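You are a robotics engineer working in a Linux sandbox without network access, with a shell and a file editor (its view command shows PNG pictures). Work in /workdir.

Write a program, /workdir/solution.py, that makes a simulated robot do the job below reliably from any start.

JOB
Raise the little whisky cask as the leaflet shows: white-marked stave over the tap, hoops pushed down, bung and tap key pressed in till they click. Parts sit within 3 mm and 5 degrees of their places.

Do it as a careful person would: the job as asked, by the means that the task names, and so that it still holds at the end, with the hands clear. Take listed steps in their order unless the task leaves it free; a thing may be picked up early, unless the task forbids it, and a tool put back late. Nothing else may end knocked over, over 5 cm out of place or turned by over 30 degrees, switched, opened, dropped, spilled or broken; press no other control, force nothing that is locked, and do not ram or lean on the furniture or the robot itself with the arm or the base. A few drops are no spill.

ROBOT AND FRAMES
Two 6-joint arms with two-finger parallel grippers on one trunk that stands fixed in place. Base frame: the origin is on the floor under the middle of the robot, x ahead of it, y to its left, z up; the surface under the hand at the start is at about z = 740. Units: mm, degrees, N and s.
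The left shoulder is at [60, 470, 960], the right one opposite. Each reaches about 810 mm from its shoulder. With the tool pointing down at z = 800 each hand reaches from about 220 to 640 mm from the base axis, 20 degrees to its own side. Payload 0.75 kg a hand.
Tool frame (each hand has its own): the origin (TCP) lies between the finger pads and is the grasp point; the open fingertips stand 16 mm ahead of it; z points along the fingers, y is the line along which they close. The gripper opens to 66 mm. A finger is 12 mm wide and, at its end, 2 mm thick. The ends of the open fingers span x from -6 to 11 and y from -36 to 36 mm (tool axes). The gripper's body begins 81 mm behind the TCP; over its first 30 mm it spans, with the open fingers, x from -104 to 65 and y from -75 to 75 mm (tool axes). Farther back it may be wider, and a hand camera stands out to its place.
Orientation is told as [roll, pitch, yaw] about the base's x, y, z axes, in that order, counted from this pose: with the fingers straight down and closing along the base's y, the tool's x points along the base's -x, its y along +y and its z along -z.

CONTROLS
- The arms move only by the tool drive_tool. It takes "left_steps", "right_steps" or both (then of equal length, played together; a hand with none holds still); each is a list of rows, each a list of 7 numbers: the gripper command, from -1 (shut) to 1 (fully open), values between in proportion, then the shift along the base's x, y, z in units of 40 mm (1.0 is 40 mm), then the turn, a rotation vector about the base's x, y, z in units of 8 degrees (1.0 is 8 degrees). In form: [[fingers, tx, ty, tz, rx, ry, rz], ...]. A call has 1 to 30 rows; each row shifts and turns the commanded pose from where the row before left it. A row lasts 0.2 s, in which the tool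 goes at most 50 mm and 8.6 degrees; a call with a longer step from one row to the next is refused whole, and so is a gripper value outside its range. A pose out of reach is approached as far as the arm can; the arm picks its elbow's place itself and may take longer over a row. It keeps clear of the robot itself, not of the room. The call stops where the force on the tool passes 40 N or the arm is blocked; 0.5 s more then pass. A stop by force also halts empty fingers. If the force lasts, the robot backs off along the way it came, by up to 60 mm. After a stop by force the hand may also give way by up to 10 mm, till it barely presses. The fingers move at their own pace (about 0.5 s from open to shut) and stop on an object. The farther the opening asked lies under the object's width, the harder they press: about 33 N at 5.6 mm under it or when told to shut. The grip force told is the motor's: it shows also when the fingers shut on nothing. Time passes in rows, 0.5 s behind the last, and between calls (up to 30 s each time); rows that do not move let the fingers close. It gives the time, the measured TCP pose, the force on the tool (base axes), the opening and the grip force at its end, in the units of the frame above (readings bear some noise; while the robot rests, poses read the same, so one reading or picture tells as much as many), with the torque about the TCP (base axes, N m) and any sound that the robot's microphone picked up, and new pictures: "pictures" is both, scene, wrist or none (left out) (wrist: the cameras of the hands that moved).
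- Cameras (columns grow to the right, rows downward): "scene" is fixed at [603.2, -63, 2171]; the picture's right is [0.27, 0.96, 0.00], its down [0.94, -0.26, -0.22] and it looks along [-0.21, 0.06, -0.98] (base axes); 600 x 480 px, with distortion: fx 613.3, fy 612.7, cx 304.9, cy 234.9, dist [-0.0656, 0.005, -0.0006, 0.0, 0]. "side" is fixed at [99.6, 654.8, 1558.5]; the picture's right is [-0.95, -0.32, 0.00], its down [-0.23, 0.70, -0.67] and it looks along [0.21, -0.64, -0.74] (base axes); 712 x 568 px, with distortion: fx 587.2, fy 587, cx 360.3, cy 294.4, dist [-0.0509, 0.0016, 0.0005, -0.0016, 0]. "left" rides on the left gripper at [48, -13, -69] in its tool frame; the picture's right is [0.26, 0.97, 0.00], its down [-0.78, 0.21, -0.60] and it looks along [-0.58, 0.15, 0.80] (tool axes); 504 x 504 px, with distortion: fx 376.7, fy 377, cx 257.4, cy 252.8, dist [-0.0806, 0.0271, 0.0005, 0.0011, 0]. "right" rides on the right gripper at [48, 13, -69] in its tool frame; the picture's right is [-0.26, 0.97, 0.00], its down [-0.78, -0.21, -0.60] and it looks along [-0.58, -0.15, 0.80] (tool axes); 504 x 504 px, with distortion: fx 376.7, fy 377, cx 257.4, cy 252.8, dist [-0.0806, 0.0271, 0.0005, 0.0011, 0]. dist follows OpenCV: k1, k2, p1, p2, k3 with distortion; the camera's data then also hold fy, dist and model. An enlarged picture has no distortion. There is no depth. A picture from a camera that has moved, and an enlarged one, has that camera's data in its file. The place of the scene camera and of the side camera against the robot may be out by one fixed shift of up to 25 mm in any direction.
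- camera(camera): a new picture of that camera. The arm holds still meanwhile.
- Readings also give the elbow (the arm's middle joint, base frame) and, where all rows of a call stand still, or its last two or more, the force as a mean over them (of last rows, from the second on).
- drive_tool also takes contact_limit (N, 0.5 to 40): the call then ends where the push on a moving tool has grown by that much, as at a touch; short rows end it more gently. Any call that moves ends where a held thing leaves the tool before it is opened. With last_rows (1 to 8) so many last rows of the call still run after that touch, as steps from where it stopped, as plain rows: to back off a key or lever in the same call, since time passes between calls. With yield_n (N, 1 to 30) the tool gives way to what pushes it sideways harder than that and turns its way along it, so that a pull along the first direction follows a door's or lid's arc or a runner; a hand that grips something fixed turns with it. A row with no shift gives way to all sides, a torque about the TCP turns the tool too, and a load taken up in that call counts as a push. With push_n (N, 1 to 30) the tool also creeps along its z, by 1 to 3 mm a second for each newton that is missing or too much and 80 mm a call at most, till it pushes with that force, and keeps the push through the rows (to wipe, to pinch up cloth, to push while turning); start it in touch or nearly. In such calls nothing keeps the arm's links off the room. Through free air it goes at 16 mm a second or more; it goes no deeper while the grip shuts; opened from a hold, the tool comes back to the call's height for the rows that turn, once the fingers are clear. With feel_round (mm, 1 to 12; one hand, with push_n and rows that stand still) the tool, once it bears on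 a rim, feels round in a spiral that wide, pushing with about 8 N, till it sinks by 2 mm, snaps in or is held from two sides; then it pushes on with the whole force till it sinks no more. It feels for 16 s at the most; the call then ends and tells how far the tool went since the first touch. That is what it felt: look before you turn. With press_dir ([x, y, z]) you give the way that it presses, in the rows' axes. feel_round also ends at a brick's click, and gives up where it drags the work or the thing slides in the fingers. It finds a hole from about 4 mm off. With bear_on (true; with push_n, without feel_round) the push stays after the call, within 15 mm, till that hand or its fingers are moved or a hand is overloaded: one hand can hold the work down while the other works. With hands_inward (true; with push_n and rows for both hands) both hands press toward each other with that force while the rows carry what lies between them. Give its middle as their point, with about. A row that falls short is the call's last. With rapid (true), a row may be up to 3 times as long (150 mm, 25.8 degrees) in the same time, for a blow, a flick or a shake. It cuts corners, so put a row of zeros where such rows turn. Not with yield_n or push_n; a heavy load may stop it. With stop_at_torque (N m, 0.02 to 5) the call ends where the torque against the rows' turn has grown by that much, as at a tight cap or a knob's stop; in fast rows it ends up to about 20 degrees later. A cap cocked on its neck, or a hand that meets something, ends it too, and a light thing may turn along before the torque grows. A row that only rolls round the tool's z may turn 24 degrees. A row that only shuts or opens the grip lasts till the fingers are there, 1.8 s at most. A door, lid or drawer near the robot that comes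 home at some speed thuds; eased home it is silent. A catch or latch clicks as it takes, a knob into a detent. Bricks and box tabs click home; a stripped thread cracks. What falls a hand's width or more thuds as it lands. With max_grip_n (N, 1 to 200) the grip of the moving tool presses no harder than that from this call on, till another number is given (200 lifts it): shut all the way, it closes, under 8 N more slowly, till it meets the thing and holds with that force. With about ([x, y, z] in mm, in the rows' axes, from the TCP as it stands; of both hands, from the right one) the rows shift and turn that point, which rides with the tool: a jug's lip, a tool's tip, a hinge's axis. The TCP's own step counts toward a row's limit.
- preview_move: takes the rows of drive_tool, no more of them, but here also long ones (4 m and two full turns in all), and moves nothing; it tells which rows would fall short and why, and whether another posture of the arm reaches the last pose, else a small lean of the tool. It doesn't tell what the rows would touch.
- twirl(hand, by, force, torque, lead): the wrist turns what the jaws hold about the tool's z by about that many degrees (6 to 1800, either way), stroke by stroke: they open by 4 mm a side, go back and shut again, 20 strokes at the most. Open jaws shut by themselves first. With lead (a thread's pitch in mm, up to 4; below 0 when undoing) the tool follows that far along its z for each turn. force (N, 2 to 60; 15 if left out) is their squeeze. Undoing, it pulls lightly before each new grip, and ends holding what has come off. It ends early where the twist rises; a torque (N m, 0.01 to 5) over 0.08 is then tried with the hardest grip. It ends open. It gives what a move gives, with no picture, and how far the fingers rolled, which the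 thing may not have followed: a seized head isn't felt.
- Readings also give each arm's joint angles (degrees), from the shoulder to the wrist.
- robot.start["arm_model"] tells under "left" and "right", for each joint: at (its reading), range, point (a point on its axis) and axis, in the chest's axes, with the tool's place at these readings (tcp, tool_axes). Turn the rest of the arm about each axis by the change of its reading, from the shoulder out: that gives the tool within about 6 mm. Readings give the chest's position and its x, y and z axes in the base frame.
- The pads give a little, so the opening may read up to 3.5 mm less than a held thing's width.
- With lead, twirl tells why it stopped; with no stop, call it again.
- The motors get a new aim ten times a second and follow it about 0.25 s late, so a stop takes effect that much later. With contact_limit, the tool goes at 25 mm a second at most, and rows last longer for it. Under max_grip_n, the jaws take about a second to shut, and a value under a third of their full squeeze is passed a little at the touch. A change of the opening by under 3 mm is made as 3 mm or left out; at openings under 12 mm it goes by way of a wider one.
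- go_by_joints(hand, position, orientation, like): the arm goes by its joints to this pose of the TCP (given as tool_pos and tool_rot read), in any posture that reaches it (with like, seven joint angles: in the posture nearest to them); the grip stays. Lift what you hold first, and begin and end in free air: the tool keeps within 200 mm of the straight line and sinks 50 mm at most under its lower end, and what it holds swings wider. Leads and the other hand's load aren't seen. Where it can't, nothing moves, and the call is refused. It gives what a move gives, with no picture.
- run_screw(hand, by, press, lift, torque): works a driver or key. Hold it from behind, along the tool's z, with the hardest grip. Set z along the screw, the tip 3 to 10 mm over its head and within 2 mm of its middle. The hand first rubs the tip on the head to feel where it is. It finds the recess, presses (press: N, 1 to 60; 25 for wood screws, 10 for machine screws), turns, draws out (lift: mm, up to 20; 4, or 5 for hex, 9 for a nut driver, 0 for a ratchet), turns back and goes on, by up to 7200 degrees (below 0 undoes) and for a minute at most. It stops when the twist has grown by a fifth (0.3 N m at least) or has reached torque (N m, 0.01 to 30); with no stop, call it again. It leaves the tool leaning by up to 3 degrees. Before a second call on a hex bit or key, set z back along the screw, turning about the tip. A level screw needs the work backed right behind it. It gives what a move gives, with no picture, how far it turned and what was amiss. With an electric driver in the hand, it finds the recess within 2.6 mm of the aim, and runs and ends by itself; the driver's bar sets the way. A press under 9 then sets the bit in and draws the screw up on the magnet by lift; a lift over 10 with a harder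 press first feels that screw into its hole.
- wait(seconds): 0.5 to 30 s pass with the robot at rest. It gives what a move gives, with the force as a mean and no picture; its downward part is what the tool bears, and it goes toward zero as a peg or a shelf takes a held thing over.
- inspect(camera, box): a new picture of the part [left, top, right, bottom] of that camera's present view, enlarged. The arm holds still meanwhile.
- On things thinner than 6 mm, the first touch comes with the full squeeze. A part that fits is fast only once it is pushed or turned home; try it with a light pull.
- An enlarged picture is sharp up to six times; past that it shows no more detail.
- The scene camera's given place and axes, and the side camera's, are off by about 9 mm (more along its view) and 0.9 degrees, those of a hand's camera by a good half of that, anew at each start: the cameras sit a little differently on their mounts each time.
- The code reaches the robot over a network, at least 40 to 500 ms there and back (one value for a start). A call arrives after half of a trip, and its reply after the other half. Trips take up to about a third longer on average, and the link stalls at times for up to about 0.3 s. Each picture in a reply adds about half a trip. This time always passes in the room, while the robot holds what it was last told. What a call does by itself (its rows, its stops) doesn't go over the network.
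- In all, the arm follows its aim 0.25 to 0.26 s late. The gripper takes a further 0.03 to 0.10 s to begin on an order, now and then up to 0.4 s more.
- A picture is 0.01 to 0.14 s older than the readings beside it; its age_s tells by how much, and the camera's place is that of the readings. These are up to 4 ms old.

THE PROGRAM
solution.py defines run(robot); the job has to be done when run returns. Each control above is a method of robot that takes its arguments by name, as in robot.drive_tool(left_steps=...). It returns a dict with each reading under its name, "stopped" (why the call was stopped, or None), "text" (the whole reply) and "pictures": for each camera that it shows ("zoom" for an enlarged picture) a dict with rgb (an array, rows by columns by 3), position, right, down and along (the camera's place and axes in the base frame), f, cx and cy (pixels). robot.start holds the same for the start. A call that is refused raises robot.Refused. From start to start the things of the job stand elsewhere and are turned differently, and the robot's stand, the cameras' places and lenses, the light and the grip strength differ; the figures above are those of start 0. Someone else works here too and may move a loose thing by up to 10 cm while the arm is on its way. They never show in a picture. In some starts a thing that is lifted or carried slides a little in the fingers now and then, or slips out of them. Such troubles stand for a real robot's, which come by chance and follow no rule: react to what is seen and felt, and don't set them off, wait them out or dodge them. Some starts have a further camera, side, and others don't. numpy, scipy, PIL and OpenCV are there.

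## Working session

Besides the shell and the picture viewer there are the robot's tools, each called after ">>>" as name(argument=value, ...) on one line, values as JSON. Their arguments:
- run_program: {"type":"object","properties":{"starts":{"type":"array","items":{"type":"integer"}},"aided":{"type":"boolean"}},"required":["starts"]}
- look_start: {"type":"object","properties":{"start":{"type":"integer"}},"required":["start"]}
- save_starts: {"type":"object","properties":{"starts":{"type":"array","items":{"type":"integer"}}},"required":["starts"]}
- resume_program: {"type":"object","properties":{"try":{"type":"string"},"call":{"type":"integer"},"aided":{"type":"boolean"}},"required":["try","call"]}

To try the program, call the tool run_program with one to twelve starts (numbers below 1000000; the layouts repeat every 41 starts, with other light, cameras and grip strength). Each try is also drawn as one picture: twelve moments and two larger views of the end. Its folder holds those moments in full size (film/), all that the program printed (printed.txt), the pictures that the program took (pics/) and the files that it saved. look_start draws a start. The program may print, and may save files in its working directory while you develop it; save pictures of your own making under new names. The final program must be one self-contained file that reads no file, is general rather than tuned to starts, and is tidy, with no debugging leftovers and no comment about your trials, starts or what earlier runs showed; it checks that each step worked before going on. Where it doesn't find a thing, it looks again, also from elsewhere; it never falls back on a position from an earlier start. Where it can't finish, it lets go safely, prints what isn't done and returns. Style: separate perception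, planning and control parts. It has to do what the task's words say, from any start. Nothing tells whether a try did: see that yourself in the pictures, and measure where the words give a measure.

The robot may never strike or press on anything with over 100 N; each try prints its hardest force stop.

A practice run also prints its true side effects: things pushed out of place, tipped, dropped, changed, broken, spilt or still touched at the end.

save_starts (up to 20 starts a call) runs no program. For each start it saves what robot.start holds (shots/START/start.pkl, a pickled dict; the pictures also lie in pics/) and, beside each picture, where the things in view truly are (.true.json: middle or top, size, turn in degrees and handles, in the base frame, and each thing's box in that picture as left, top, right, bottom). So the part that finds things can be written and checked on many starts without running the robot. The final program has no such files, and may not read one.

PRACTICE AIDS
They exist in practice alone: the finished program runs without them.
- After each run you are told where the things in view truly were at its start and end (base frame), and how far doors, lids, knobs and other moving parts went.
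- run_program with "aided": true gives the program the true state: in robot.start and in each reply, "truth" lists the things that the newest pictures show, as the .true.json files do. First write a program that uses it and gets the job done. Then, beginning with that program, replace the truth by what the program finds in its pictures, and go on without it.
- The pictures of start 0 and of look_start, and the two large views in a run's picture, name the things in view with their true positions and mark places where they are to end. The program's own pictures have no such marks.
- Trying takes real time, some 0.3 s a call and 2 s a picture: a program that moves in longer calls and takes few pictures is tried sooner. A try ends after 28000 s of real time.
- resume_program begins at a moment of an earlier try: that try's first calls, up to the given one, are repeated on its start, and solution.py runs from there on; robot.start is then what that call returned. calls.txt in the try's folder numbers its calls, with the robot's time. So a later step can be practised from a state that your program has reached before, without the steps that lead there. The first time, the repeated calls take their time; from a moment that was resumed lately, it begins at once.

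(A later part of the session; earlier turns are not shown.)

```bash
cd /workdir; cat src/30_pictures.py src/35_calibration.py src/40_things.py
```

```text
# ======================================================================================
# Perception: pictures, and the fitting of shapes to their edges
# ======================================================================================

class Shot:
    """A picture with its lens, and the camera's pose as far as it is known."""

    def __init__(self, picture):
        self.rgb = picture["rgb"]
        self.focal = np.array([picture["f"], picture.get("fy", picture["f"])])
        self.centre = np.array([picture["cx"], picture["cy"]])
        self.distortion = np.array(picture.get("dist", np.zeros(5)), float)
        u, _, vt = np.linalg.svd(np.column_stack([picture["right"], picture["down"], picture["along"]]))
        self.pose = Pose(u @ vt, picture["position"])
        self.size = np.array(self.rgb.shape[1::-1])
        self.tone = cv2.GaussianBlur(np.sqrt(self.rgb.astype(np.float32) + 6) * 16, (0, 0), 0.8)
        self.free = np.ones(self.rgb.shape[:2], np.uint8)
        self._grain = {}

    def image_of(self, local):
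        xy = local[..., :2] / np.maximum(local[..., 2:], 1.0)
        x, y = xy[..., 0], xy[..., 1]
        r2 = np.minimum(x * x + y * y, 2.0)
        k1, k2, p1, p2 = self.distortion[:4]
        k = 1 + k1 * r2 + k2 * r2 * r2
        bent = np.stack([x * k + 2 * p1 * x * y + p2 * (r2 + 2 * x * x), y * k + p1 * (r2 + 2 * y * y) + 2 * p2 * x * y], -1)
        return bent * self.focal + self.centre

    def project(self, points):
        return self.image_of(self.pose.local(points))

    def rays(self, pixels):
        lens = np.array([[self.focal[0], 0, self.centre[0]], [0, self.focal[1], self.centre[1]], [0, 0, 1]])
        flat = cv2.undistortPoints(np.array(pixels, float).reshape(-1, 1, 2), lens, self.distortion)[:, 0]
        return unit(np.c_[flat, np.ones(len(flat))]) @ self.pose.R.T

    def on_level(self, pixels, z):
        rays = self.rays(pixels)
        return self.pose.t + rays * ((z - self.pose.t[2]) / np.minimum(rays[:, 2], -1e-3))[:, None]

    def shows(self, points):
        """Which points lie in the picture and not behind the camera's own fingers."""
        local = self.pose.local(points)
        pixels = self.image_of(local)
        inside = (pixels > 3).all(-1) & (pixels < self.size - 4).all(-1) & (local[..., 2] > 20)
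        whole = np.clip(pixels, 0, self.size - 1).astype(int)
        return inside & (self.free[whole[..., 1], whole[..., 0]] > 0)

    def cover(self, points, margin=3):
        """Leave out of all searches what the hull of these points covers."""
        corners = cv2.convexHull(np.round(np.clip(self.project(points), -3000, 3000)).astype(np.int32))
        cv2.fillConvexPoly(self.free, corners, 0)
        cv2.polylines(self.free, [corners], True, 0, 2 * margin + 1)

    def cover_balls(self, centres, radii):
        local = self.pose.local(centres)
        for point, pixel, radius in zip(local, self.image_of(local), radii):
            if point[2] > max(length(point[:2]) * 0.6, 30):
                cv2.circle(self.free, np.round(pixel).astype(int).tolist(), int((radius + 6) * self.focal[0] / point[2]), 0, -1)

    def edge_normals(self, edges):
        pixels = self.project(edges[:, :3])
        along = unit(self.project(edges[:, :3] + 0.2 * edges[:, 3:]) - pixels)
        return pixels, np.c_[-along[:, 1], along[:, 0]]

    def grain(self, blur):
        """Per pixel, the direction of the edge there as a doubled angle; near 0 where there is none."""
        if blur not in self._grain:
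            gx, gy = cv2.Sobel(self.tone, cv2.CV_32F, 1, 0) / 8, cv2.Sobel(self.tone, cv2.CV_32F, 0, 1) / 8
            xx, yy, xy = (gx * gx).sum(2), (gy * gy).sum(2), (gx * gy).sum(2)
            sharp = np.dstack([xx - yy, 2 * xy]) * (self.free / (xx + yy + 9))[..., None]
            self._grain[blur] = cv2.GaussianBlur(sharp, (0, 0), blur)
        return self._grain[blur]

    def sample(self, image, pixels):
        pixels = np.asarray(pixels, np.float32)
        flat = pixels.reshape(-1, pixels.shape[-2], 2)
        values = cv2.remap(image, flat, None, cv2.INTER_LINEAR, borderMode=cv2.BORDER_REPLICATE)
        return values.reshape(pixels.shape[:-1] + image.shape[2:])

    def find_edges(self, pixels, normals, reach, faintest=1.5):
        """For each pixel, how far along its normal the likeliest edge lies, and whether there is one."""
        steps = np.arange(-reach - 2, reach + 3)
        across = pixels[:, None] + normals[:, None] * steps[None, :, None]
        along = np.c_[-normals[:, 1], normals[:, 0]][:, None]
        profile = sum(self.sample(self.tone, across + k * along) for k in (-2, -1, 0, 1, 2)) / 5
        slope = np.linalg.norm(profile[:, 2:] - profile[:, :-2], axis=2) / 2
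        middle, steps = slope[:, 1:-1], steps[2:-2]
        peak = (middle >= slope[:, 2:]) & (middle > slope[:, :-2]) & (middle > faintest)
        merit = peak * np.sqrt(np.minimum(middle, 25)) * np.exp(-0.5 * (steps / (0.6 * reach)) ** 2)
        best, rows = merit.argmax(1), np.arange(len(pixels))
        a, b, c = (slope[rows, best + k] for k in range(3))
        return steps[best] + 0.5 * (a - c) / np.minimum(a - 2 * b + c, -1e-6), merit[rows, best] > 0


def doubled(normals):
    return np.stack([normals[..., 0] ** 2 - normals[..., 1] ** 2, 2 * normals[..., 0] * normals[..., 1]], -1)


def moved_edges(pose, edges):
    return np.c_[pose(edges[:, :3]), edges[:, 3:] @ pose.R.T]


def unhidden(points, eye, solids, grown=-0.25):
    keep = np.ones(len(points), bool)
    for solid in solids:
        keep[keep] = ~solid.hides(points[keep], eye, grown)
    return keep


def seen_edges(shot, things, others=(), clipped=True):
    """The edges of (shape, pose) pairs that the shot should show; other solids may hide them."""
    eye = shot.pose.t
    edges = np.vstack([moved_edges(pose, shape.edges(pose.local(eye))) for shape, pose in things])
    if clipped:
        edges = edges[shot.shows(edges[:, :3])]
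    edges = edges[np.abs((unit(edges[:, :3] - eye) * edges[:, 3:]).sum(1)) < 0.995]
    edges = edges[unhidden(edges[:, :3], eye, [s.placed(pose) for shape, pose in things for s in shape.solids])]
    return edges[unhidden(edges[:, :3], eye, others, 0.8)]


class Fit:
    """The outcome of fitting edges: a step along the allowed motions, and how well it is known."""

    def __init__(self, step, information, support, count):
        self.step, self.information, self.support, self.count = step, information, support, count


def edge_equations(shot, edges, centre, move, reach):
    """Per edge found near where the moved edges show: its pixels for each motion, and its offset."""
    R = turn(move[3:])
    arms = (edges[:, :3] - centre) @ R.T
    moved = np.c_[arms + centre + move[:3], edges[:, 3:] @ R.T]
    pixels, normals = shot.edge_normals(moved)
    offset, found = shot.find_edges(pixels, normals, reach)
    per_mm = np.stack([((shot.project(moved[:, :3] + 0.01 * e) - pixels) * normals).sum(1) * 100 for e in np.eye(3)], 1)
    return np.c_[per_mm, np.cross(arms, per_mm) * RAD, offset][found & shot.shows(moved[:, :3])]


def fit_edges(views, centre, spread, reaches=(6, 4, 3, 2), motions=np.eye(6), start=None):
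    """Move edges rigidly (shift, turn about centre) onto the edges in (shot, edges) views.

    The move is a mix of the rows of motions, each expected within its spread.
    """
    views = [(shot, edges) for shot, edges in views if len(edges) >= 6]
    count = sum(len(edges) for _, edges in views)
    prior = np.diag(1 / np.asarray(spread, float) ** 2)
    step = np.zeros(len(motions)) if start is None else np.array(start, float)
    information, support = 0 * prior, 0.0
    for reach in reaches if views else ():
        equations = np.vstack([edge_equations(shot, edges, centre, step @ motions, reach) for shot, edges in views])
        J, offset, change = equations[:, :6] @ motions.T, equations[:, 6], np.zeros(len(step))
        for scale in (reach, reach / 2, reach / 3, reach / 4, reach / 4):
            weight = 1 / (1 + ((offset - J @ change) / scale) ** 2) ** 2 / max(1.0, np.sqrt(len(offset)) / 4)
            information = J.T @ (J * weight[:, None])
            change = np.linalg.solve(information + prior, J.T @ (weight * offset) - prior @ step)
        step = step + change
        support = float((np.abs(offset - J @ change) < 1.0).sum()) / count
    return Fit(step, information, support, count)


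def edge_scores(shot, edges, poses, blur):
    """For many poses of these edges: how well they lie along the picture's, and how many are in view."""
    scores, counts = [], []
    for first in range(0, len(poses.t), 2000):
        seen = shot.pose.inverse() @ poses[first:first + 2000]
        local = seen(edges[:, :3]).astype(np.float32)
        ways = (edges[:, 3:] @ seen.R.swapaxes(-1, -2)).astype(np.float32)
        along = unit(ways[..., :2] * local[..., 2:] - local[..., :2] * ways[..., 2:])
        pixels = shot.image_of(local)
        inside = (pixels > 2).all(-1) & (pixels < shot.size - 3).all(-1) & (shot.sample(shot.free, pixels) > 0)
        scores.append(-((shot.sample(shot.grain(blur), pixels) * doubled(along)).sum(-1) * inside).sum(-1))
        counts.append(inside.sum(-1))
    return np.concatenate(scores), np.concatenate(counts)


def peaks(scores, features, apart, count):
    """The indices of the best scores whose features lie well apart."""
    scores, best = scores.copy(), []
    for _ in range(count):
        best.append(int(scores.argmax()))
        scores[np.linalg.norm(features - features[best[-1]], axis=1) < apart] = -1e9
    return best


def grid(*ranges):
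    return np.stack(np.meshgrid(*ranges, indexing="ij"), -1).reshape(-1, len(ranges)).astype(float)


def span(half, step):
    return np.arange(-(half // step), half // step + 1) * step


def best_shifts(shot, edges, reach, blur, count, variants=((0, 1.0),)):
    """Slide the edges' image over the picture, also turned and scaled: the best (score, pixels)."""
    pixels, normals = shot.edge_normals(edges)
    middle, pad = pixels.mean(0), 3 * reach
    grain = cv2.copyMakeBorder(shot.grain(blur), pad, pad, pad, pad, cv2.BORDER_CONSTANT)
    planes = [np.ascontiguousarray(grain[..., k]) for k in (0, 1)]
    results = []
    for angle, scale in variants:
        R = about_z(angle)[:2, :2]
        varied = (pixels - middle) @ R.T * scale + middle
        score = np.zeros((2 * reach + 1, 2 * reach + 1), np.float32)
        for (x, y), weights in zip(np.round(varied).astype(int) + pad, doubled(normals @ R.T).tolist()):
            if reach <= x < grain.shape[1] - reach and reach <= y < grain.shape[0] - reach:
                for plane, weight in zip(planes, weights):
                    score += weight * plane[y - reach:y + reach + 1, x - reach:x + reach + 1]
        for _ in range(count):
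            y, x = np.unravel_index(score.argmax(), score.shape)
            results.append((float(score[y, x]) / len(edges), varied + (x - reach, y - reach)))
            score[max(y - 5, 0):y + 6, max(x - 5, 0):x + 6] = -1e9
    return sorted(results, key=lambda result: -result[0])[:count]


def step_to_pixels(shot, points, pixels, centre, spread, motions=np.eye(6)):
    """The mix of motions that brings the points' image to these pixels."""
    def image(step):
        move = step @ motions
        return shot.project((points - centre) @ turn(move[3:]).T + centre + move[:3]).ravel()
    step, prior = np.zeros(len(motions)), np.diag(1 / np.asarray(spread, float) ** 2)
    for _ in range(3):
        now = image(step)
        J = np.stack([(image(step + 0.01 * e) - now) * 100 for e in np.eye(len(step))], 1)
        weight = 1 / len(points)
        step = step + np.linalg.solve(weight * J.T @ J + prior, weight * J.T @ (pixels.ravel() - now) - prior @ step)
    return step


def locate_camera(shot, things, others, spread, search):
    """Correct the shot's pose by things whose places are known; search is the doubt in pixels."""
    before, starts = shot.pose, [np.zeros(6)]
    if search > 5:
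        edges = seen_edges(shot, things, others, clipped=False)
        pixels = shot.project(edges[:, :3])
        edges = edges[(pixels > -search).all(1) & (pixels < shot.size + search).all(1)]
        if len(edges) < 20:
            return Fit(np.zeros(6), np.zeros((6, 6)), 0.0, 0)
        edges = edges[::max(1, len(edges) // 220)]
        variants = list(itertools.product((-5, -2.5, 0, 2.5, 5), (0.96, 1, 1.04))) if search > 25 else [(0, 1.0)]
        shifts = best_shifts(shot, edges, search, 2.0 if search > 25 else 1.3, 4 if search > 25 else 2, variants)
        starts = [step_to_pixels(shot, edges[:, :3], moved, before.t, spread) for _, moved in shifts]
    best = None
    for step in starts:
        for reaches in ((7, 5, 4) if search > 25 else (5, 4), (3, 2, 2)):
            shot.pose = camera_after(before, step)
            edges = seen_edges(shot, things, others)
            shot.pose = before
            fit = fit_edges([(shot, edges)], before.t, spread, reaches, start=step)
            step = fit.step
        if best is None or fit.support * np.sqrt(fit.count) > best.support * np.sqrt(best.count):
            best = fit
    shot.pose = camera_after(before, best.step)
    return best


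def camera_after(camera, step):
    """The camera's pose if the things seem moved by this step about the camera's place."""
    R = turn(step[3:]).T
    return Pose(R @ camera.R, camera.t - R @ step[:3])


def cover_fingers(shot, tool, width):
    for side, blade in zip((-1, 1), finger_solids(width)[::2]):
        root = [finger_point(x, d, z, side, width) for x, z in ((-30, -50), (22, -38), (25, -52)) for d in (6, 30)]
        shot.cover(tool(blade.corners), 3)
        shot.cover(tool(np.vstack([blade.corners[4:], root])), 4)


def find_mount(shot, tool, width):
    """The camera's pose in the tool's frame, from the outline of the fingers; and the fit."""
    told = shot.pose
    shot.pose = nominal = tool.inverse() @ told
    edges = finger_edges(width)
    shifts = np.array(list(itertools.product(np.arange(-16, 16.1), np.arange(-14, 14.1), np.arange(-14, 14.1, 2))))
    pixels = shot.project(edges[None, ::2, :3] + shifts[:, None])
    inside = (pixels > 0).all(2) & (pixels < shot.size - 1).all(2)
    grain = shot.sample(shot.grain(2.0), pixels)
    score = ((grain * doubled(shot.edge_normals(edges[::2])[1])).sum(2) * inside).sum(1)
    fit = fit_edges([(shot, edges)], nominal.t, (7, 7, 7, 0.5, 0.5, 0.5), (8, 6, 4, 3, 2, 2), start=np.r_[shifts[score.argmax()], 0, 0, 0])
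    shot.pose = told
    return camera_after(nominal, fit.step), fit



# ======================================================================================
# Perception: finding the bench, and calibrating the arms on it
# ======================================================================================

def find_bench(shot, staves):
    """The bench's pose in the frame that the shot's pose is told in, or None.

    The liner's round top is looked for all over the table.  The rim under it then tells how the
    camera is tilted, and the tap and the rack tell how the bench is turned.
    """
    told = shot.pose
    top = np.vstack([circle(48.7, BASE.TOP, 40), circle(11.8, BASE.NECK, 10), circle(9.0, BASE.NECK, 8)])
    pixels = grid(np.arange(30, 480, 3), np.arange(30, 480, 3))
    centres = np.vstack([shot.on_level(pixels, BASE.TOP + doubt) for doubt in (-25, 0, 25)])
    centres = centres[np.linalg.norm(centres - told.t, axis=1) < 700]
    scores, _ = edge_scores(shot, top, Pose().shifted(centres - BASE.TOP * EZ), 2.0)
    things, best = FIXTURES + [(stave.shape, stave.pose) for stave in staves], (0.5, None)
    for centre in centres[peaks(scores, shot.project(centres), 30, 4)]:
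        shot.pose = told
        bench = Pose(t=centre - BASE.TOP * EZ)
        fit = fit_edges([(shot, np.c_[bench(top[:, :3]), top[:, 3:]])], centre, (20, 20, 20), (6, 4, 3), np.eye(6)[:3])
        bench, centre = bench.shifted(fit.step), centre + fit.step
        rim = np.vstack([circle(77.1, BASE.RIM, 60), circle(68.7, BASE.RIM, 60), circle(77.1, 46.6, 60)])
        rim = rim[unhidden(rim[:, :3], bench.local(told.t), BASE.solids)]
        tilted = bench.turned(grid(span(9, 0.75), span(9, 0.75), [0]), centre)
        bench = tilted[edge_scores(shot, rim, tilted, 1.5)[0].argmax()]
        turns = []
        for yaw in range(0, 360, 20):
            shot.pose = (bench @ standing(0, 0, 0, yaw)).inverse() @ told
            edges, near = seen_edges(shot, things, clipped=False)[::3], span(10, 0.5)
            score = edge_scores(shot, edges, Pose().turned(np.outer(near, EZ), 0), 2.0)[0]
            turns.append((score.max(), yaw + near[score.argmax()]))
        for _, yaw in sorted(turns)[:-3:-1]:
            shot.pose = (bench @ standing(0, 0, 0, yaw)).inverse() @ told
            fit = locate_camera(shot, things, (), (15, 15, 15, 3, 3, 3), 12)
            if fit.count > 300 and fit.support > best[0]:
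                best = fit.support, told @ shot.pose.inverse()
        if best[1] is not None:
            break
    shot.pose = told
    return best[1]


def root_of(information):
    values, vectors = np.linalg.eigh(information)
    return (vectors * np.sqrt(np.maximum(values, 0))).T


def loosened(information, slack):
    """What is left of the information if the value itself wanders by the slack."""
    return np.linalg.solve(np.eye(len(slack)) + information * np.square(slack), information)


class Calibration:
    """Fits an arm's joint offsets, camera mount and stand to all its sightings of the bench."""
    OFFSET_SPREAD = np.array([2, 1.5, 2, 4, 3, 4.0])

    def __init__(self, arm):
        self.arm, self.sightings, self.mounts, self.covariance = arm, [], [], 100 * np.eye(18)

    def see_fingers(self, shot):
        mount, fit = find_mount(shot, self.arm.chain.tool(self.arm.q), self.arm.width)
        if fit.support > 0.5 or not self.mounts:
            self.mounts.append((mount, loosened(fit.information, [0.2] * 3 + [0.1] * 3) + np.diag([0.005] * 3 + [1.0] * 3)))
            if not self.sightings:
                self.arm.mount = mount

    def see_bench(self, camera, information):
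        self.sightings.append((self.arm.q, camera, root_of(loosened(information, [0.25] * 3 + [0.04] * 3))))
        for _ in range(4 if len(self.sightings) < 6 else 2):
            self.improve()

    def sensitivity(self, q):
        """The camera's poses in these postures, and their steps for a step of each unknown."""
        arm = self.arm
        tools = arm.tool_at(q)
        cameras = tools @ arm.mount
        J = np.zeros((len(q), 6, 18))
        J[:, :, :6] = np.kron(np.eye(2), arm.stand.R) @ arm.chain.jacobian(q + arm.offsets, arm.stand.local(cameras.t))
        J[:, :3, 6:9] = J[:, 3:, 9:12] = tools.R
        J[:, :, 12:] = np.eye(6)
        J[:, :3, 15:] = np.cross(np.eye(3), cameras.t[:, None]).swapaxes(1, 2) * RAD
        return cameras, J

    def doubt(self, q):
        """About how far off (mm) things in front of the camera may seem in these postures."""
        J = self.sensitivity(np.atleast_2d(q))[1] * np.array([1, 1, 1, 3, 3, 3])[:, None]
        return np.sqrt((J @ self.covariance * J).sum((1, 2)))

    def improve(self):
        arm = self.arm
        q, seen, roots = zip(*self.sightings)
        cameras, J = self.sensitivity(np.array(q))
        misses = rotated(np.array(roots), cameras.step_to(Pose.stack(seen)))
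        sizes = np.linalg.norm(misses, axis=1)
        weights = 1 / np.hypot(1, sizes / max(3.0, 2 * np.median(sizes) if len(q) > 5 else 1e9))
        rows, targets = list(np.array(roots) @ J * weights[:, None, None]), list(misses * weights[:, None])
        for mount, information in self.mounts:
            rows.append(root_of(information) @ np.eye(18)[6:12])
            targets.append(root_of(information) @ arm.mount.step_to(mount))
        rows += [np.eye(18)[:6] / self.OFFSET_SPREAD[:, None], np.eye(18)[14:17] / [[1.5], [0.15], [0.15]]]
        level = np.r_[arm.stand.inverse().t[2] - TABLE, np.cross(arm.stand.R[:, 2], EZ)[:2] / RAD]
        targets += [-arm.offsets / self.OFFSET_SPREAD, level / [1.5, 0.15, 0.15]]
        rows = np.vstack(rows)
        self.covariance = np.linalg.inv(rows.T @ rows)
        step = self.covariance @ rows.T @ np.concatenate(targets)
        arm.offsets, arm.mount = arm.offsets + step[:6], arm.mount.moved(step[6:12])
        arm.stand = arm.stand.turned(step[15:], 0).shifted(step[12:15])


# ======================================================================================
# Perception: where the loose things are
# ======================================================================================

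class Sighting:
    """A pose read from pictures, and the share of the edges expected there that were found."""

    def __init__(self, pose, support=0.0, count=0):
        self.pose, self.support, self.count = pose, support, count
        self.merit = (support - 0.3) * np.sqrt(count)
        self.good = support > 0.55 and self.merit > 1.7


def shifts(*directions):
    return np.array([np.r_[direction, 0, 0, 0] for direction in directions], float)


def swing(axis, pivot=(0, 0, 0)):
    """A turn about an axis through a pivot, as a motion about the origin."""
    return np.r_[np.cross(pivot, axis) * RAD, axis][None]


def match(shots, shape, guess, others, motions, spread, trials=()):
    """Fit a shape near a guess.  Motions are in its own frame; trials are mixes of them to start from."""
    motions = np.c_[motions[:, :3] @ guess.R.T, motions[:, 3:] @ guess.R.T]
    step = np.zeros(len(motions))
    if len(trials):
        trials, scores = np.pad(trials, ((0, 0), (0, len(motions) - trials.shape[1]))), np.zeros(len(trials))
        for shot in shots:
            edges = seen_edges(shot, [(shape, guess)], others, clipped=False)
            if len(edges):
                own = moved_edges(guess.inverse(), edges[::1 + len(edges) // 90])
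                scores += edge_scores(shot, own, guess.moved(trials @ motions), 2.0)[0]
        step = trials[np.argmax(scores - 0.01 * np.abs(scores).max() * np.linalg.norm(trials / spread, axis=1))]
    for reaches in ((5, 4), (3, 2)):
        pose = guess.moved(step @ motions)
        views = [(shot, moved_edges(guess @ pose.inverse(), seen_edges(shot, [(shape, pose)], others))) for shot in shots]
        fit = fit_edges(views, guess.t, spread, reaches, motions, step)
        step = fit.step
    return Sighting(guess.moved(step @ motions), fit.support, fit.count)


def best_of(sightings):
    return max(sightings, key=lambda sighting: sighting.merit, default=Sighting(None))


IN_GROOVE = np.vstack([shifts(EX), swing(EX), shifts(EZ, EY), swing(EZ), swing(EY)])


def stave_in_groove(shots, place, others):
    """A stave at its place may lean on the liner as it should, stand upright, lean out, or sit too high."""
    spread, trials = (3, 0.6, 0.5, 0.6, 2, 0.2), grid(span(4, 1), span(1, 0.33))
    seated = match(shots, STAVE, stave_seat(place), others, IN_GROOVE, spread, grid(span(4, 1)))
    if seated.support > 0.72 and seated.good:
        return seated
    guesses = [stave_seat(place, 0, 0.5, lean) for lean in (2.5, 0, -3.5, -7)] + [stave_seat(place, lift) for lift in (5, 10, 20)]
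    other = best_of(match(shots, STAVE, guess, others, IN_GROOVE, spread, trials) for guess in guesses)
    return other if other.support > seated.support + 0.12 and other.merit > seated.merit else seated
```

```bash
cd /workdir; cat src/50_paths.py src/55_routes.py src/60_servo.py src/65_hands.py src/70_job.py
```

```text
# ======================================================================================
# Planning: clearance and free paths
# ======================================================================================

class Room:
    """Tells how much room an arm, with this opening and load, has in given postures."""
    PLENTY = 40.0

    def __init__(self, arm, solids, width, load=(), other=None):
        self.arm, self.width, self.load = arm, width, load
        self.solids = list(solids) + KEEP_OUT + [TABLE_TOP, arm.plate()]
        self.lows = np.array([solid.low for solid in self.solids])
        self.highs = np.array([solid.high for solid in self.solids])
        self.other = None
        if other is not None:
            centres, radii = other.balls(other.q, other.width)
            coarse = (radii > 0) | (np.arange(len(radii)) % 9 == 0)
            self.other = centres[coarse], np.maximum(radii[coarse], 8) + 10

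    def at(self, q, plenty=PLENTY):
        centres, radii = self.arm.balls(np.atleast_2d(q), self.width, self.load)
        count = len(centres)
        centres, radii = centres.reshape(-1, 3), np.tile(radii, count)
        low, high = (centres - (radii + plenty)[:, None]).T, (centres + (radii + plenty)[:, None]).T
        room = np.full(len(centres), float(plenty))
        for index in np.flatnonzero(((self.lows < high.max(1)) & (self.highs > low.min(1))).all(1)):
            solid = self.solids[index]
            near = np.flatnonzero((low[2] < solid.high[2]) & (low[1] < solid.high[1]) & (high[1] > solid.low[1])
                                  & (low[0] < solid.high[0]) & (high[0] > solid.low[0]))
            room[near] = np.minimum(room[near], solid.gap(centres[near]) - radii[near])
        if self.other is not None:
            some = np.flatnonzero((radii > 0) | (np.arange(len(radii)) % 5 == 0))
            room[some] = np.minimum(room[some], (cdist(centres[some], self.other[0]) - self.other[1]).min(1) - radii[some])
        return room.reshape(count, -1).min(1)


JOINT_LEVERS = np.array([8.0, 8.0, 6.0, 4.0, 4.0, 2.0])


def travel(a, b):
    """About how far (mm) the hand goes between two postures."""
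    return np.linalg.norm((a - b) * JOINT_LEVERS, axis=-1)


def between(a, b, spacing):
    return a + (b - a) * np.linspace(0, 1, int(travel(a, b) / spacing) + 2)[:, None]


def stepping_stones(arm, ends, dice, count=700):
    """Postures to pass through: near a path's ends, round the cask, and anywhere between."""
    share = np.clip(dice.uniform(-0.6, 1.6, (count, 1)), 0, 1)
    mixed = ends[0] + share * (ends[1] - ends[0])
    tools = Pose(about_z(dice.uniform(-180, 180, count) * (dice.random(count) < 0.5)), np.zeros(3)) @ arm.tool_at(mixed)
    shifts = (dice.normal(0, 1, (count, 3)) + 0.7 * EZ) * dice.choice([25, 50, 100], (count, 1))
    drawn_in = np.clip(mixed + dice.normal(0, 15, (count, 6)) + (0, -30, 25, 0, 0, 0), JOINT_LOW + 4, JOINT_HIGH - 4)
    stones = np.vstack([arm.joints_for(tools.shifted(shifts), 3), drawn_in[:count // 5]])
    stones = stones[np.isfinite(stones[:, 0])]
    return stones[np.argsort(travel(stones[:, None], ends).sum(1) * dice.uniform(1, 1.4, len(stones)))]


def find_path(room, start, goal):
    """Postures to go through by the joints, as far from everything as can be; None if there is no way."""
    ends = np.array([start, goal])
    at_ends, dice = room.at(ends), np.random.default_rng(0)

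    def passable(q):
        needed = np.minimum(wanted, (at_ends - 2 + 0.1 * np.maximum(travel(q[:, None], ends) - 30, 0)).min(1))
        return room.at(q, wanted) >= needed

    def open_way(a, b):
        return all(passable(between(a, b, spacing)).all() for spacing in (70, max(wanted * 0.6, 6)))

    def straightened(path):
        kept = [0]
        while kept[-1] < len(path) - 1:
            ahead = range(len(path) - 1, kept[-1] + 1, -1)
            kept.append(next((k for k in ahead if open_way(path[kept[-1]], path[k])), kept[-1] + 1))
        return [path[k] for k in kept[1:]]

    for wanted in (24, 16, 10, 6):
        if open_way(start, goal):
            return [goal]
        trees = [[[start]], [[goal]]]
        stones = stepping_stones(room.arm, ends, dice)
        for stone in stones[passable(stones)]:
            reached = []
            for tree in trees:
                branch = tree[travel(np.array([path[-1] for path in tree]), stone).argmin()]
                if open_way(branch[-1], stone):
                    tree.append(branch + [stone])
                    reached.append(branch)
            if len(reached) == 2:
                return straightened(reached[0] + [stone] + reached[1][::-1])
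    return None


# ======================================================================================
# Planning: grips, routes from station to station, and views
# ======================================================================================

PAD = np.array([2.8, 0.0, 10.0])


class Grips:
    """Ways to hold a thing: tool poses in its frame, its width there, and what each way costs."""

    def __init__(self, ways):
        poses, widths, openings, costs = zip(*ways)
        self.poses, self.widths, self.openings, self.costs = Pose.stack(poses), *map(np.array, (widths, openings, costs))


def pinch(point, toward, across, tilt, pad=PAD):
    """The two tool poses that close along across on a point, the fingers tilted from toward about that line."""
    fingers = turn(unit(across) * tilt) @ toward
    return [Pose(R, point - R @ pad) for R in (axes_from(fingers, across), axes_from(fingers, -np.asarray(across)))]


def seated(grip, meant):
    """A grip once the pads have squared and centred the thing; along them it stays as it was."""
    step = Pose().step_to(meant.inverse() @ grip)
    return meant @ Pose().moved(step * (1, 0, 1, 0, 1, 0))


STAVE_GRIPS = Grips([(pose, STAVE.THICKNESS, opening, 0.6 * (tilt / 60) ** 2 + 0.1 * (12 - depth))
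                     for tilt in range(-70, 71, 5) for depth, opening in ((12, 20), (5.5, 16))
                     for pose in pinch((0, 0, STAVE.LENGTH - depth), -EZ, EY, tilt)])


class Station:
    """A pose in which a thing can rest, and its poses on the way there from free air."""

    def __init__(self, *way, place=None):
        self.way, self.pose, self.place = way, way[-1], place


def groove_station(place, pose=None, over_tap=False):
    lift = 40 if over_tap else 21
    return Station(stave_seat(place, lift, 13, 3), stave_seat(place, lift, 0, 3), stave_seat(place, 0, 0, 3),
                   pose or stave_seat(place), place=place)


def open_station(pose, lift=52):
    return Station(pose.shifted(lift * EZ), pose)


def standoff(tool):
    """Where the empty hand waits, wide open, before it goes in to this pose."""
    back = tool.shifted(-22 * tool.R[..., 2])
    return back.shifted(np.maximum(tool.t[..., 2] + 30 - back.t[..., 2], 62 - back(FINGERTIP)[..., 2])[..., None] * EZ)


def strain(q):
    """A cost for postures near the joints' limits."""
    return (np.maximum(0, 1 - np.minimum(q - JOINT_LOW, JOINT_HIGH - q) / 25) ** 2).sum(-1)


def grip_costs(arm, grips, station, solids):
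    """What each grip costs this arm at a station: infinite if out of reach or without room."""
    tools = [pose @ grips.poses for pose in station.way]
    waiting = standoff(tools[-1])
    halfway = Pose(waiting.R, (waiting.t + 2 * tools[-1].t) / 3)
    postures = np.array([arm.joints_for(tool, 4) for tool in [*tools, halfway, waiting]])
    costs = np.nan_to_num(grips.costs / 2 + 0.4 * strain(postures).max(0), nan=np.inf)
    for width, opening in set(zip(grips.widths, grips.openings)):
        some = np.flatnonzero(np.isfinite(costs) & (grips.widths == width) & (grips.openings == opening))
        if len(some):
            rooms = [Room(arm, solids, gap).at(postures[stage, some], 8) - less
                     for stage, gap, less in ((0, width, 2), (-3, opening, 0), (-2, opening, 0), (-1, 66, 3))]
            least = np.min(rooms, axis=0)
            costs[some] += np.where(least > 0.7, 0.1 * np.maximum(4 - least, 0) ** 2, np.inf)
    return costs


Move = collections.namedtuple("Move", "arm grip start end")


def cheapest_route(arms, starts, relays, goals, costs_at):
    """(cost, moves) from one of the starts to one of the goals, by way of relays if need be."""
    stations = [*starts, *relays, *goals]
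    table = np.array([[costs_at(arm, station) for arm in arms] for station in stations])
    pairs = (table[:, None] + table[None]).reshape(len(stations), len(stations), -1)
    steps = pairs.min(2) + 1.5
    steps[:, :len(starts)] = steps[-len(goals):] = np.inf
    total, previous, _ = dijkstra(steps, indices=range(len(starts)), return_predecessors=True, min_only=True)
    here = len(stations) - len(goals) + total[-len(goals):].argmin()
    cost, moves = total[here], []
    while np.isfinite(cost) and here >= len(starts):
        arm, grip = divmod(pairs[previous[here], here].argmin(), table.shape[2])
        moves.insert(0, Move(arms[arm], grip, stations[previous[here]], stations[here]))
        here = previous[here]
    return cost, moves


def stave_order(world, marked):
    """The (stave, place) pairs in an order in which the arms can reach them all.

    The ring is taken apart in thought, the handiest place first, and raised the other way round.
    """
    arms = world.arms
    slots = {stave: open_station(stave.pose) for stave in world.staves if stave is not marked}
    at_slots = {(arm, station): grip_costs(arm, STAVE_GRIPS, station, world.solids([stave]))
                for stave, station in slots.items() for arm in arms}
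    for costs in at_slots.values():
        costs += 0.01 * np.isfinite(costs).sum()
    grooves, filled, order = [groove_station(place) for place in range(12)], set(range(12)), []

    @functools.cache
    def at_groove(arm, place, neighbours):
        solids = world.solids() + [STAVE.solids[0].placed(stave_seat(other)) for other in neighbours]
        return grip_costs(arm, STAVE_GRIPS, grooves[place], solids)

    def costs_at(arm, station):
        if station.place is None:
            return at_slots[arm, station]
        return at_groove(arm, station.place, frozenset(others & {(station.place + side) % 12 for side in (-1, 1)}))

    for _ in range(11):
        options = []
        for place in filled - {0}:
            others = filled - {place}
            relays = [grooves[free] for free in range(12) if free not in filled]
            cost, moves = cheapest_route(arms, list(slots.values()), relays, [grooves[place]], costs_at)
            beside = sum((place + side) % 12 in others for side in (-1, 1))
            options.append((cost + 0.6 * (place < 6) + 0.3 * beside, place, moves))
        _, place, moves = min(options, key=lambda option: option[0])
        stave = next(stave for stave, station in slots.items() if not moves or station is moves[0].start)
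        del slots[stave]
        filled.remove(place)
        order.append((stave, place))
    return [(marked, 0)] + order[::-1]


AIM_RAY = unit([0, -0.2, 1])


def view_postures(arm, centre, distances, elevations):
    """Postures in which the hand's camera looks at a point through the gap of the open fingers."""
    distance, elevation, azimuth, roll = grid(distances, elevations, np.arange(0, 360, 20), np.arange(0, 360, 30)).T
    R = about_z(azimuth) @ about_y(-90 - elevation) @ about_z(roll)
    cameras = Pose(R @ axes_from(AIM_RAY, EY).T, centre - R[..., 2] * distance[:, None])
    q = arm.joints_for(cameras @ arm.mount.inverse(), 8)
    return q[np.isfinite(q[:, 0])]


def best_view(room, postures, costs, points, solids):
    """The cheap posture with room around it from which most of the points can be seen, or None."""
    order = np.argsort(costs)[:400]
    order = order[room.at(postures[order]) > 22][:60] if len(order) else order
    if not len(order):
        return None
    eyes = (room.arm.tool_at(postures[order]) @ room.arm.mount).t
    seen = np.array([unhidden(points, eye, solids).mean() for eye in eyes])
    return postures[order[np.argmin(costs[order] + 2500 * (1 - seen))]]


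# ======================================================================================
# Control: moving the soft arms
# ======================================================================================

class Mishap(Exception):
    """A step did not go as planned."""


ROW_UNITS = np.array([40, 40, 40, 8, 8, 8.0])
ROW_TIME = 0.2
SAG_PER_NM = np.array([0.15, 0.135, 0.11, 0.6, 0.55, 0.6])
FRICTION = np.array([0.17, 0.23, 0.24, 0.14, 0.15, 0.16])
FRICTION_PER_SAG = 0.44
MM_PER_DEGREE = np.array([1, 1, 1, 4, 4, 4.0])


class Servo:
    """Drives one arm.  Its joints sag and stick, so the command has to lead them."""

    def __init__(self, robot, world, arm):
        self.robot, self.world, self.arm = robot, world, arm
        self.aim, self.aim_known, self.fingers = arm.q, False, 1.0
        self.way, self.trim = np.zeros(6), np.zeros(6)
        self.reply = None

    def call(self, control, **arguments):
        try:
            self.reply = getattr(self.robot, control)(**arguments)
        except self.robot.Refused as refusal:
            raise Mishap(f"{control} was refused: {refusal}") from refusal
        for arm in self.world.arms if "left_tool_pos" in self.reply else ():
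            arm.read(self.reply)
        if self.reply.get("stopped"):
            self.aim, self.aim_known = self.arm.q, False
            raise Mishap(self.reply["stopped"])

    def sag(self, q):
        tool, points, axes = self.arm.chain.links(q)
        torque = 0
        for mass, centre, joints in ((0.8, points[..., 2, :], 2), (0.65, points[..., 3, :], 3), (0.8, tool((-5, 0, -116)), 6)):
            lever = (np.cross(centre[..., None, :] - points, -EZ) * axes).sum(-1) / 1000
            torque = torque + 9.81 * mass * lever * (np.arange(6) < joints)
        return SAG_PER_NM * torque

    def friction(self, q):
        return FRICTION + FRICTION_PER_SAG * np.abs(self.sag(q))

    def command_for(self, q):
        return q - self.sag(q) + self.friction(q) * self.way + self.trim

    def take_over(self):
        """Name the commanded pose outright, so that later rows count from a known one."""
        self.way, self.trim = np.zeros(6), np.zeros(6)
        aim = self.command_for(self.arm.q)
        pose = self.arm.chain.tool(aim)
        with contextlib.suppress(Mishap):
            self.call("go_by_joints", hand=self.arm.hand, position=pose.t.tolist(), orientation=angles_of(pose).tolist(),
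                      like=np.insert(aim * self.arm.chain.signs, 2, 0).tolist())
            self.aim, self.aim_known = aim, True

    def play(self, aims):
        """Send these commanded postures as rows, in as few calls as can be."""
        chain, fine = self.arm.chain, [self.aim]
        for aim in aims:
            step = chain.tool(fine[-1]).step_to(chain.tool(aim))
            parts = int(max(length(step[:3]) / 44, length(step[3:]) / 8.0)) + 1
            fine += list(np.linspace(fine[-1], aim, parts + 1)[1:])
        poses = chain.tool(np.array(fine))
        rows = np.c_[np.full(len(fine) - 1, self.fingers), np.round(poses[:-1].step_to(poses[1:]) / ROW_UNITS, 6)]
        for first in range(0, len(rows), 30):
            self.call("drive_tool", **{self.arm.hand + "_steps": rows[first:first + 30].tolist()})
            self.aim = fine[min(first + 30, len(rows))]

    def rest(self, rows=1):
        self.play([self.aim] * rows)

    def go(self, postures, speed):
        """Through these postures at about this speed (mm/s), easing in and out of each."""
        if not self.aim_known:
            self.take_over()
        aims, here = [], self.arm.q
        for q in postures:
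            if not np.isfinite(q).all():
                raise Mishap("a pose is out of reach")
            self.way = np.where(np.abs(q - here) > 0.12, np.sign(q - here), self.way)
            poses = self.arm.chain.tool(np.linspace(here, q, 9))
            steps = poses[:-1].step_to(poses[1:]) * 8
            needed = max(np.linalg.norm(steps[:, :3], axis=1).max() / (speed * ROW_TIME),
                         np.linalg.norm(steps[:, 3:], axis=1).max() / min(7.5, speed / 12))
            pace = np.r_[0.25, 0.65, np.ones(int(needed - 0.8)), 0.65, 0.25] if needed > 1.8 else np.array([0.3, 0.7])
            aims += list(self.command_for(here + np.outer(np.cumsum(pace) / pace.sum(), q - here)))
            here = q
        self.play(aims + aims[-1:])

    def travel(self, postures, speed=170):
        self.trim = np.zeros(6)
        self.go(postures, speed)

    def line(self, tool, speed):
        """In a straight line to a true tool pose."""
        start = self.arm.tool
        step = start.step_to(tool)
        shares = np.linspace(0, 1, int(length(step[:3]) / 18 + length(step[3:]) / 12) + 2)[1:]
        self.trim *= 0.5
        self.go(self.arm.joints_for(start.moved(np.outer(shares, step))), speed)

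    def settle(self, tool, tolerance, points=((0, 0, 0),), weights=(1, 1, 0.5), tries=4):
        """Correct what is left of a move, till these points of the tool's frame are near enough."""
        for _ in range(tries):
            if np.linalg.norm((tool(points) - self.arm.tool(points)) * weights, axis=1).max() < tolerance:
                break
            J = self.arm.jacobian() * MM_PER_DEGREE[:, None]
            miss = self.arm.tool.step_to(tool) * MM_PER_DEGREE
            error = 0.8 * np.linalg.solve(J.T @ J + np.eye(6), J.T @ miss * min(1, 6 / length(miss)))
            way = np.where(np.abs(error) > 0.08, np.sign(error), self.way)
            aim = self.aim + error + 0.85 * self.friction(self.arm.q) * (way - self.way)
            self.way, self.trim = way, self.trim + error
            self.play([aim, aim])

    def open_to(self, width):
        if self.fingers != width / 33 - 1:
            self.fingers = width / 33 - 1
            self.rest(2)

    def shut(self):
        self.fingers = -1.0
        self.rest(3)



# ======================================================================================
# Control: what one hand can do
# ======================================================================================

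PARKED = np.array([0, -40, 110, 0, 85, 0.0])


class Hand:
    """An arm with its servo and its camera.  Every look at the bench also refines its calibration."""

    def __init__(self, robot, world, arm):
        self.world, self.arm, self.partner = world, arm, None
        self.servo, self.calibration = Servo(robot, world, arm), Calibration(arm)
        self.calibration.see_fingers(Shot(robot.start["pictures"][arm.hand]))

    def shoot(self):
        arm, other = self.arm, self.partner.arm
        self.servo.call("camera", camera=arm.hand)
        shot = Shot(self.servo.reply["pictures"][arm.hand])
        shot.pose = arm.tool @ arm.mount
        cover_fingers(shot, arm.tool, arm.width)
        shot.cover_balls(*other.balls(other.q, other.width))
        return shot

    def sight(self, shot, without=()):
        """Tie a shot to the bench by the things whose places are sure; False if too little shows."""
        sure = [thing for thing in self.world.things if thing.sure and thing not in without]
        others = [solid for thing in self.world.things if thing not in sure for solid in thing.solids()]
        doubt = float(np.clip(self.calibration.doubt(self.arm.q)[0], 0.7, 12))
        told = shot.pose
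        fit = locate_camera(shot, FIXTURES + [(thing.shape, thing.pose) for thing in sure], others,
                            [doubt] * 3 + [doubt / 3] * 3, 50 if doubt > 2.5 else 10 if doubt > 1 else 0)
        if fit.support < 0.5 or fit.count < 120:
            shot.pose = told
            return False
        self.calibration.see_bench(shot.pose, fit.information)
        return True

    def look(self, without=()):
        shot = self.shoot()
        self.sight(shot, without)
        return shot

    def room(self, shy=True):
        arm = self.arm
        load = arm.grip.local(arm.held.shape.skin) if arm.held else ()
        solids = self.world.solids([arm.held]) + [LOOSE_LAYER]
        return Room(arm, solids, arm.width, load, self.partner.arm if shy else None)

    def move(self, q, speed=170):
        """To a posture through free air; the other hand makes way if it has to."""
        if not np.isfinite(q).all():
            raise Mishap("a pose is out of reach")
        path = find_path(self.room(shy=False), self.arm.q, q)
        if path is None:
            raise Mishap("there is no free way")
        corners = [self.arm.q] + path
        passed = np.vstack([between(a, b, 25) for a, b in zip(corners, path)])
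        if (self.room().at(passed, 25) < self.room(shy=False).at(passed, 25)).any():
            if travel(self.partner.arm.q, PARKED) > 60 and travel(q, PARKED) > 60:
                self.partner.move(PARKED)
            path = find_path(self.room(), self.arm.q, q)
            if path is None:
                raise Mishap("the other arm is in the way")
        self.servo.travel(path, speed)

    def reach(self, tool):
        self.move(self.arm.joints_for(tool))

    def find_the_bench(self):
        """Look about from high over the table's near edge till the cask's stand shows."""
        arm = self.arm
        arm.stand = self.partner.arm.stand
        for x, y in ((0, 0), (-20, -130), (0, 140), (120, 40), (-70, 30), (80, -220), (60, 250), (0, -60), (0, 70)):
            postures = view_postures(arm, (x, y, 130), (350, 390, 430), (45, 55, 65, 75))
            tools = arm.chain.tool(postures)
            faults = np.maximum(TABLE + 380 - tools.t[:, 2], 0) + np.maximum(tools.t[:, 0] - 340, 0)
            costs = travel(postures, arm.q) + 50 * faults + 2000 * tools.R[:, 2, 2] + 3 * np.linalg.norm(arm.stand(tools.t) - (x, y, 130), axis=1)
            self.move(postures[costs.argmin()])
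            shot = self.shoot()
            if len(self.calibration.mounts) < 3:
                self.calibration.see_fingers(Shot(self.servo.reply["pictures"][arm.hand]))
            shot.pose = arm.tool @ arm.mount
            bench = find_bench(shot, self.world.staves)
            if bench is not None:
                arm.stand, shot.pose = bench.inverse() @ arm.stand, bench.inverse() @ shot.pose
                if self.sight(shot):
                    return
        raise Mishap("the cask's stand was not found")

    def calibrate(self):
        """Look at the bench from the postures that the calibration knows least about."""
        arm, dice = self.arm, np.random.default_rng(1)
        for _ in range(14):
            postures = view_postures(arm, (10, 40, 120), (270, 340), (45, 60, 75))
            postures = postures[(arm.tool_at(postures).R[:, 2, 2] < -0.6) & (np.abs(postures[:, 3]) < 70)]
            postures = dice.permutation(postures)[:500]
            postures = postures[self.room(shy=False).at(postures) > 30]
            doubts = self.calibration.doubt(postures)
            if doubts.max() < 1.3:
                return
            ways = travel(postures, arm.q)
            self.move(postures[np.argmax(np.minimum(doubts, 6) * (ways > 200) / (1200 + ways))])
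            self.look()

    def take(self, thing, grips, index):
        """Grip a thing where it rests."""
        arm, servo, grip = self.arm, self.servo, grips.poses[index]
        servo.open_to(66)
        self.reach(standoff(thing.pose @ grip))
        self.look()
        tool = thing.pose @ grip
        servo.open_to(grips.openings[index])
        servo.line(tool, 45)
        servo.settle(tool, 1.0, [PAD, grip.local(np.zeros(3))])
        servo.shut()
        if abs(arm.width - grips.widths[index] + 1.5) > 3:
            raise Mishap(f"the {thing.name} is not in the fingers")
        arm.held, arm.grip, thing.sure = thing, seated(thing.pose.inverse() @ arm.tool, grip), False

    def carry(self, pose, speed):
        self.servo.line(pose @ self.arm.grip, speed)

    def steady(self, pose, tolerance, points, weights=(1, 1, 1)):
        self.servo.settle(pose @ self.arm.grip, tolerance, self.arm.grip.local(points), weights)

    def let_go(self, opening):
        arm, servo = self.arm, self.servo
        arm.held = arm.grip = None
        servo.open_to(opening)
        servo.line(standoff(arm.tool), 60)
        servo.open_to(66)


# ======================================================================================
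# The job
# ======================================================================================

class Cooper:
    def __init__(self, robot):
        self.world = World(robot.start)
        self.hands = {arm: Hand(robot, self.world, arm) for arm in self.world.arms}
        for arm, hand in self.hands.items():
            hand.partner = self.hands[self.world.other(arm)]
        self.raised = {}

    def get_bearings(self):
        for hand in self.hands.values():
            hand.find_the_bench()
        for hand in reversed(self.hands.values()):
            hand.calibrate()

    def raise_stave(self, stave, place):
        world = self.world
        solids = world.solids([stave]) + [LOOSE_LAYER]
        relays = [groove_station(free) for free in range(1, 12) if free != place and free not in self.raised]
        _, moves = cheapest_route(world.arms, [open_station(stave.pose)], relays, [groove_station(place, over_tap=place == 0)],
                                  lambda arm, station: grip_costs(arm, STAVE_GRIPS, station, solids))
        ends = [(0, 0, 0), (0, 0, STAVE.LENGTH)]
        for arm, grip, start, end in moves:
            hand = self.hands[arm]
            hand.take(stave, STAVE_GRIPS, grip)
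            for pose in start.way[-2::-1]:
                hand.carry(pose, 50)
            hand.reach(end.way[0] @ arm.grip)
            hand.look()
            hand.steady(end.way[0], 1.0, ends)
            hand.carry(end.way[1], 30)
            hand.steady(end.way[1], 1.0, ends, (1, 1, 0.3))
            hand.carry(end.way[2].shifted(-1.5 * EZ), 30)
            hand.carry(end.way[3].shifted(-1.5 * EZ), 30)
            hand.let_go(STAVE_GRIPS.openings[grip])
            stave.pose = end.pose
            hand.look()
        self.raised[place] = stave

    def work(self):
        self.get_bearings()
        for stave, place in stave_order(self.world, self.world.staves[0]):
            self.raise_stave(stave, place)
        for hand in self.hands.values():
            hand.move(PARKED)


def run(robot):
    Cooper(robot).work()
```

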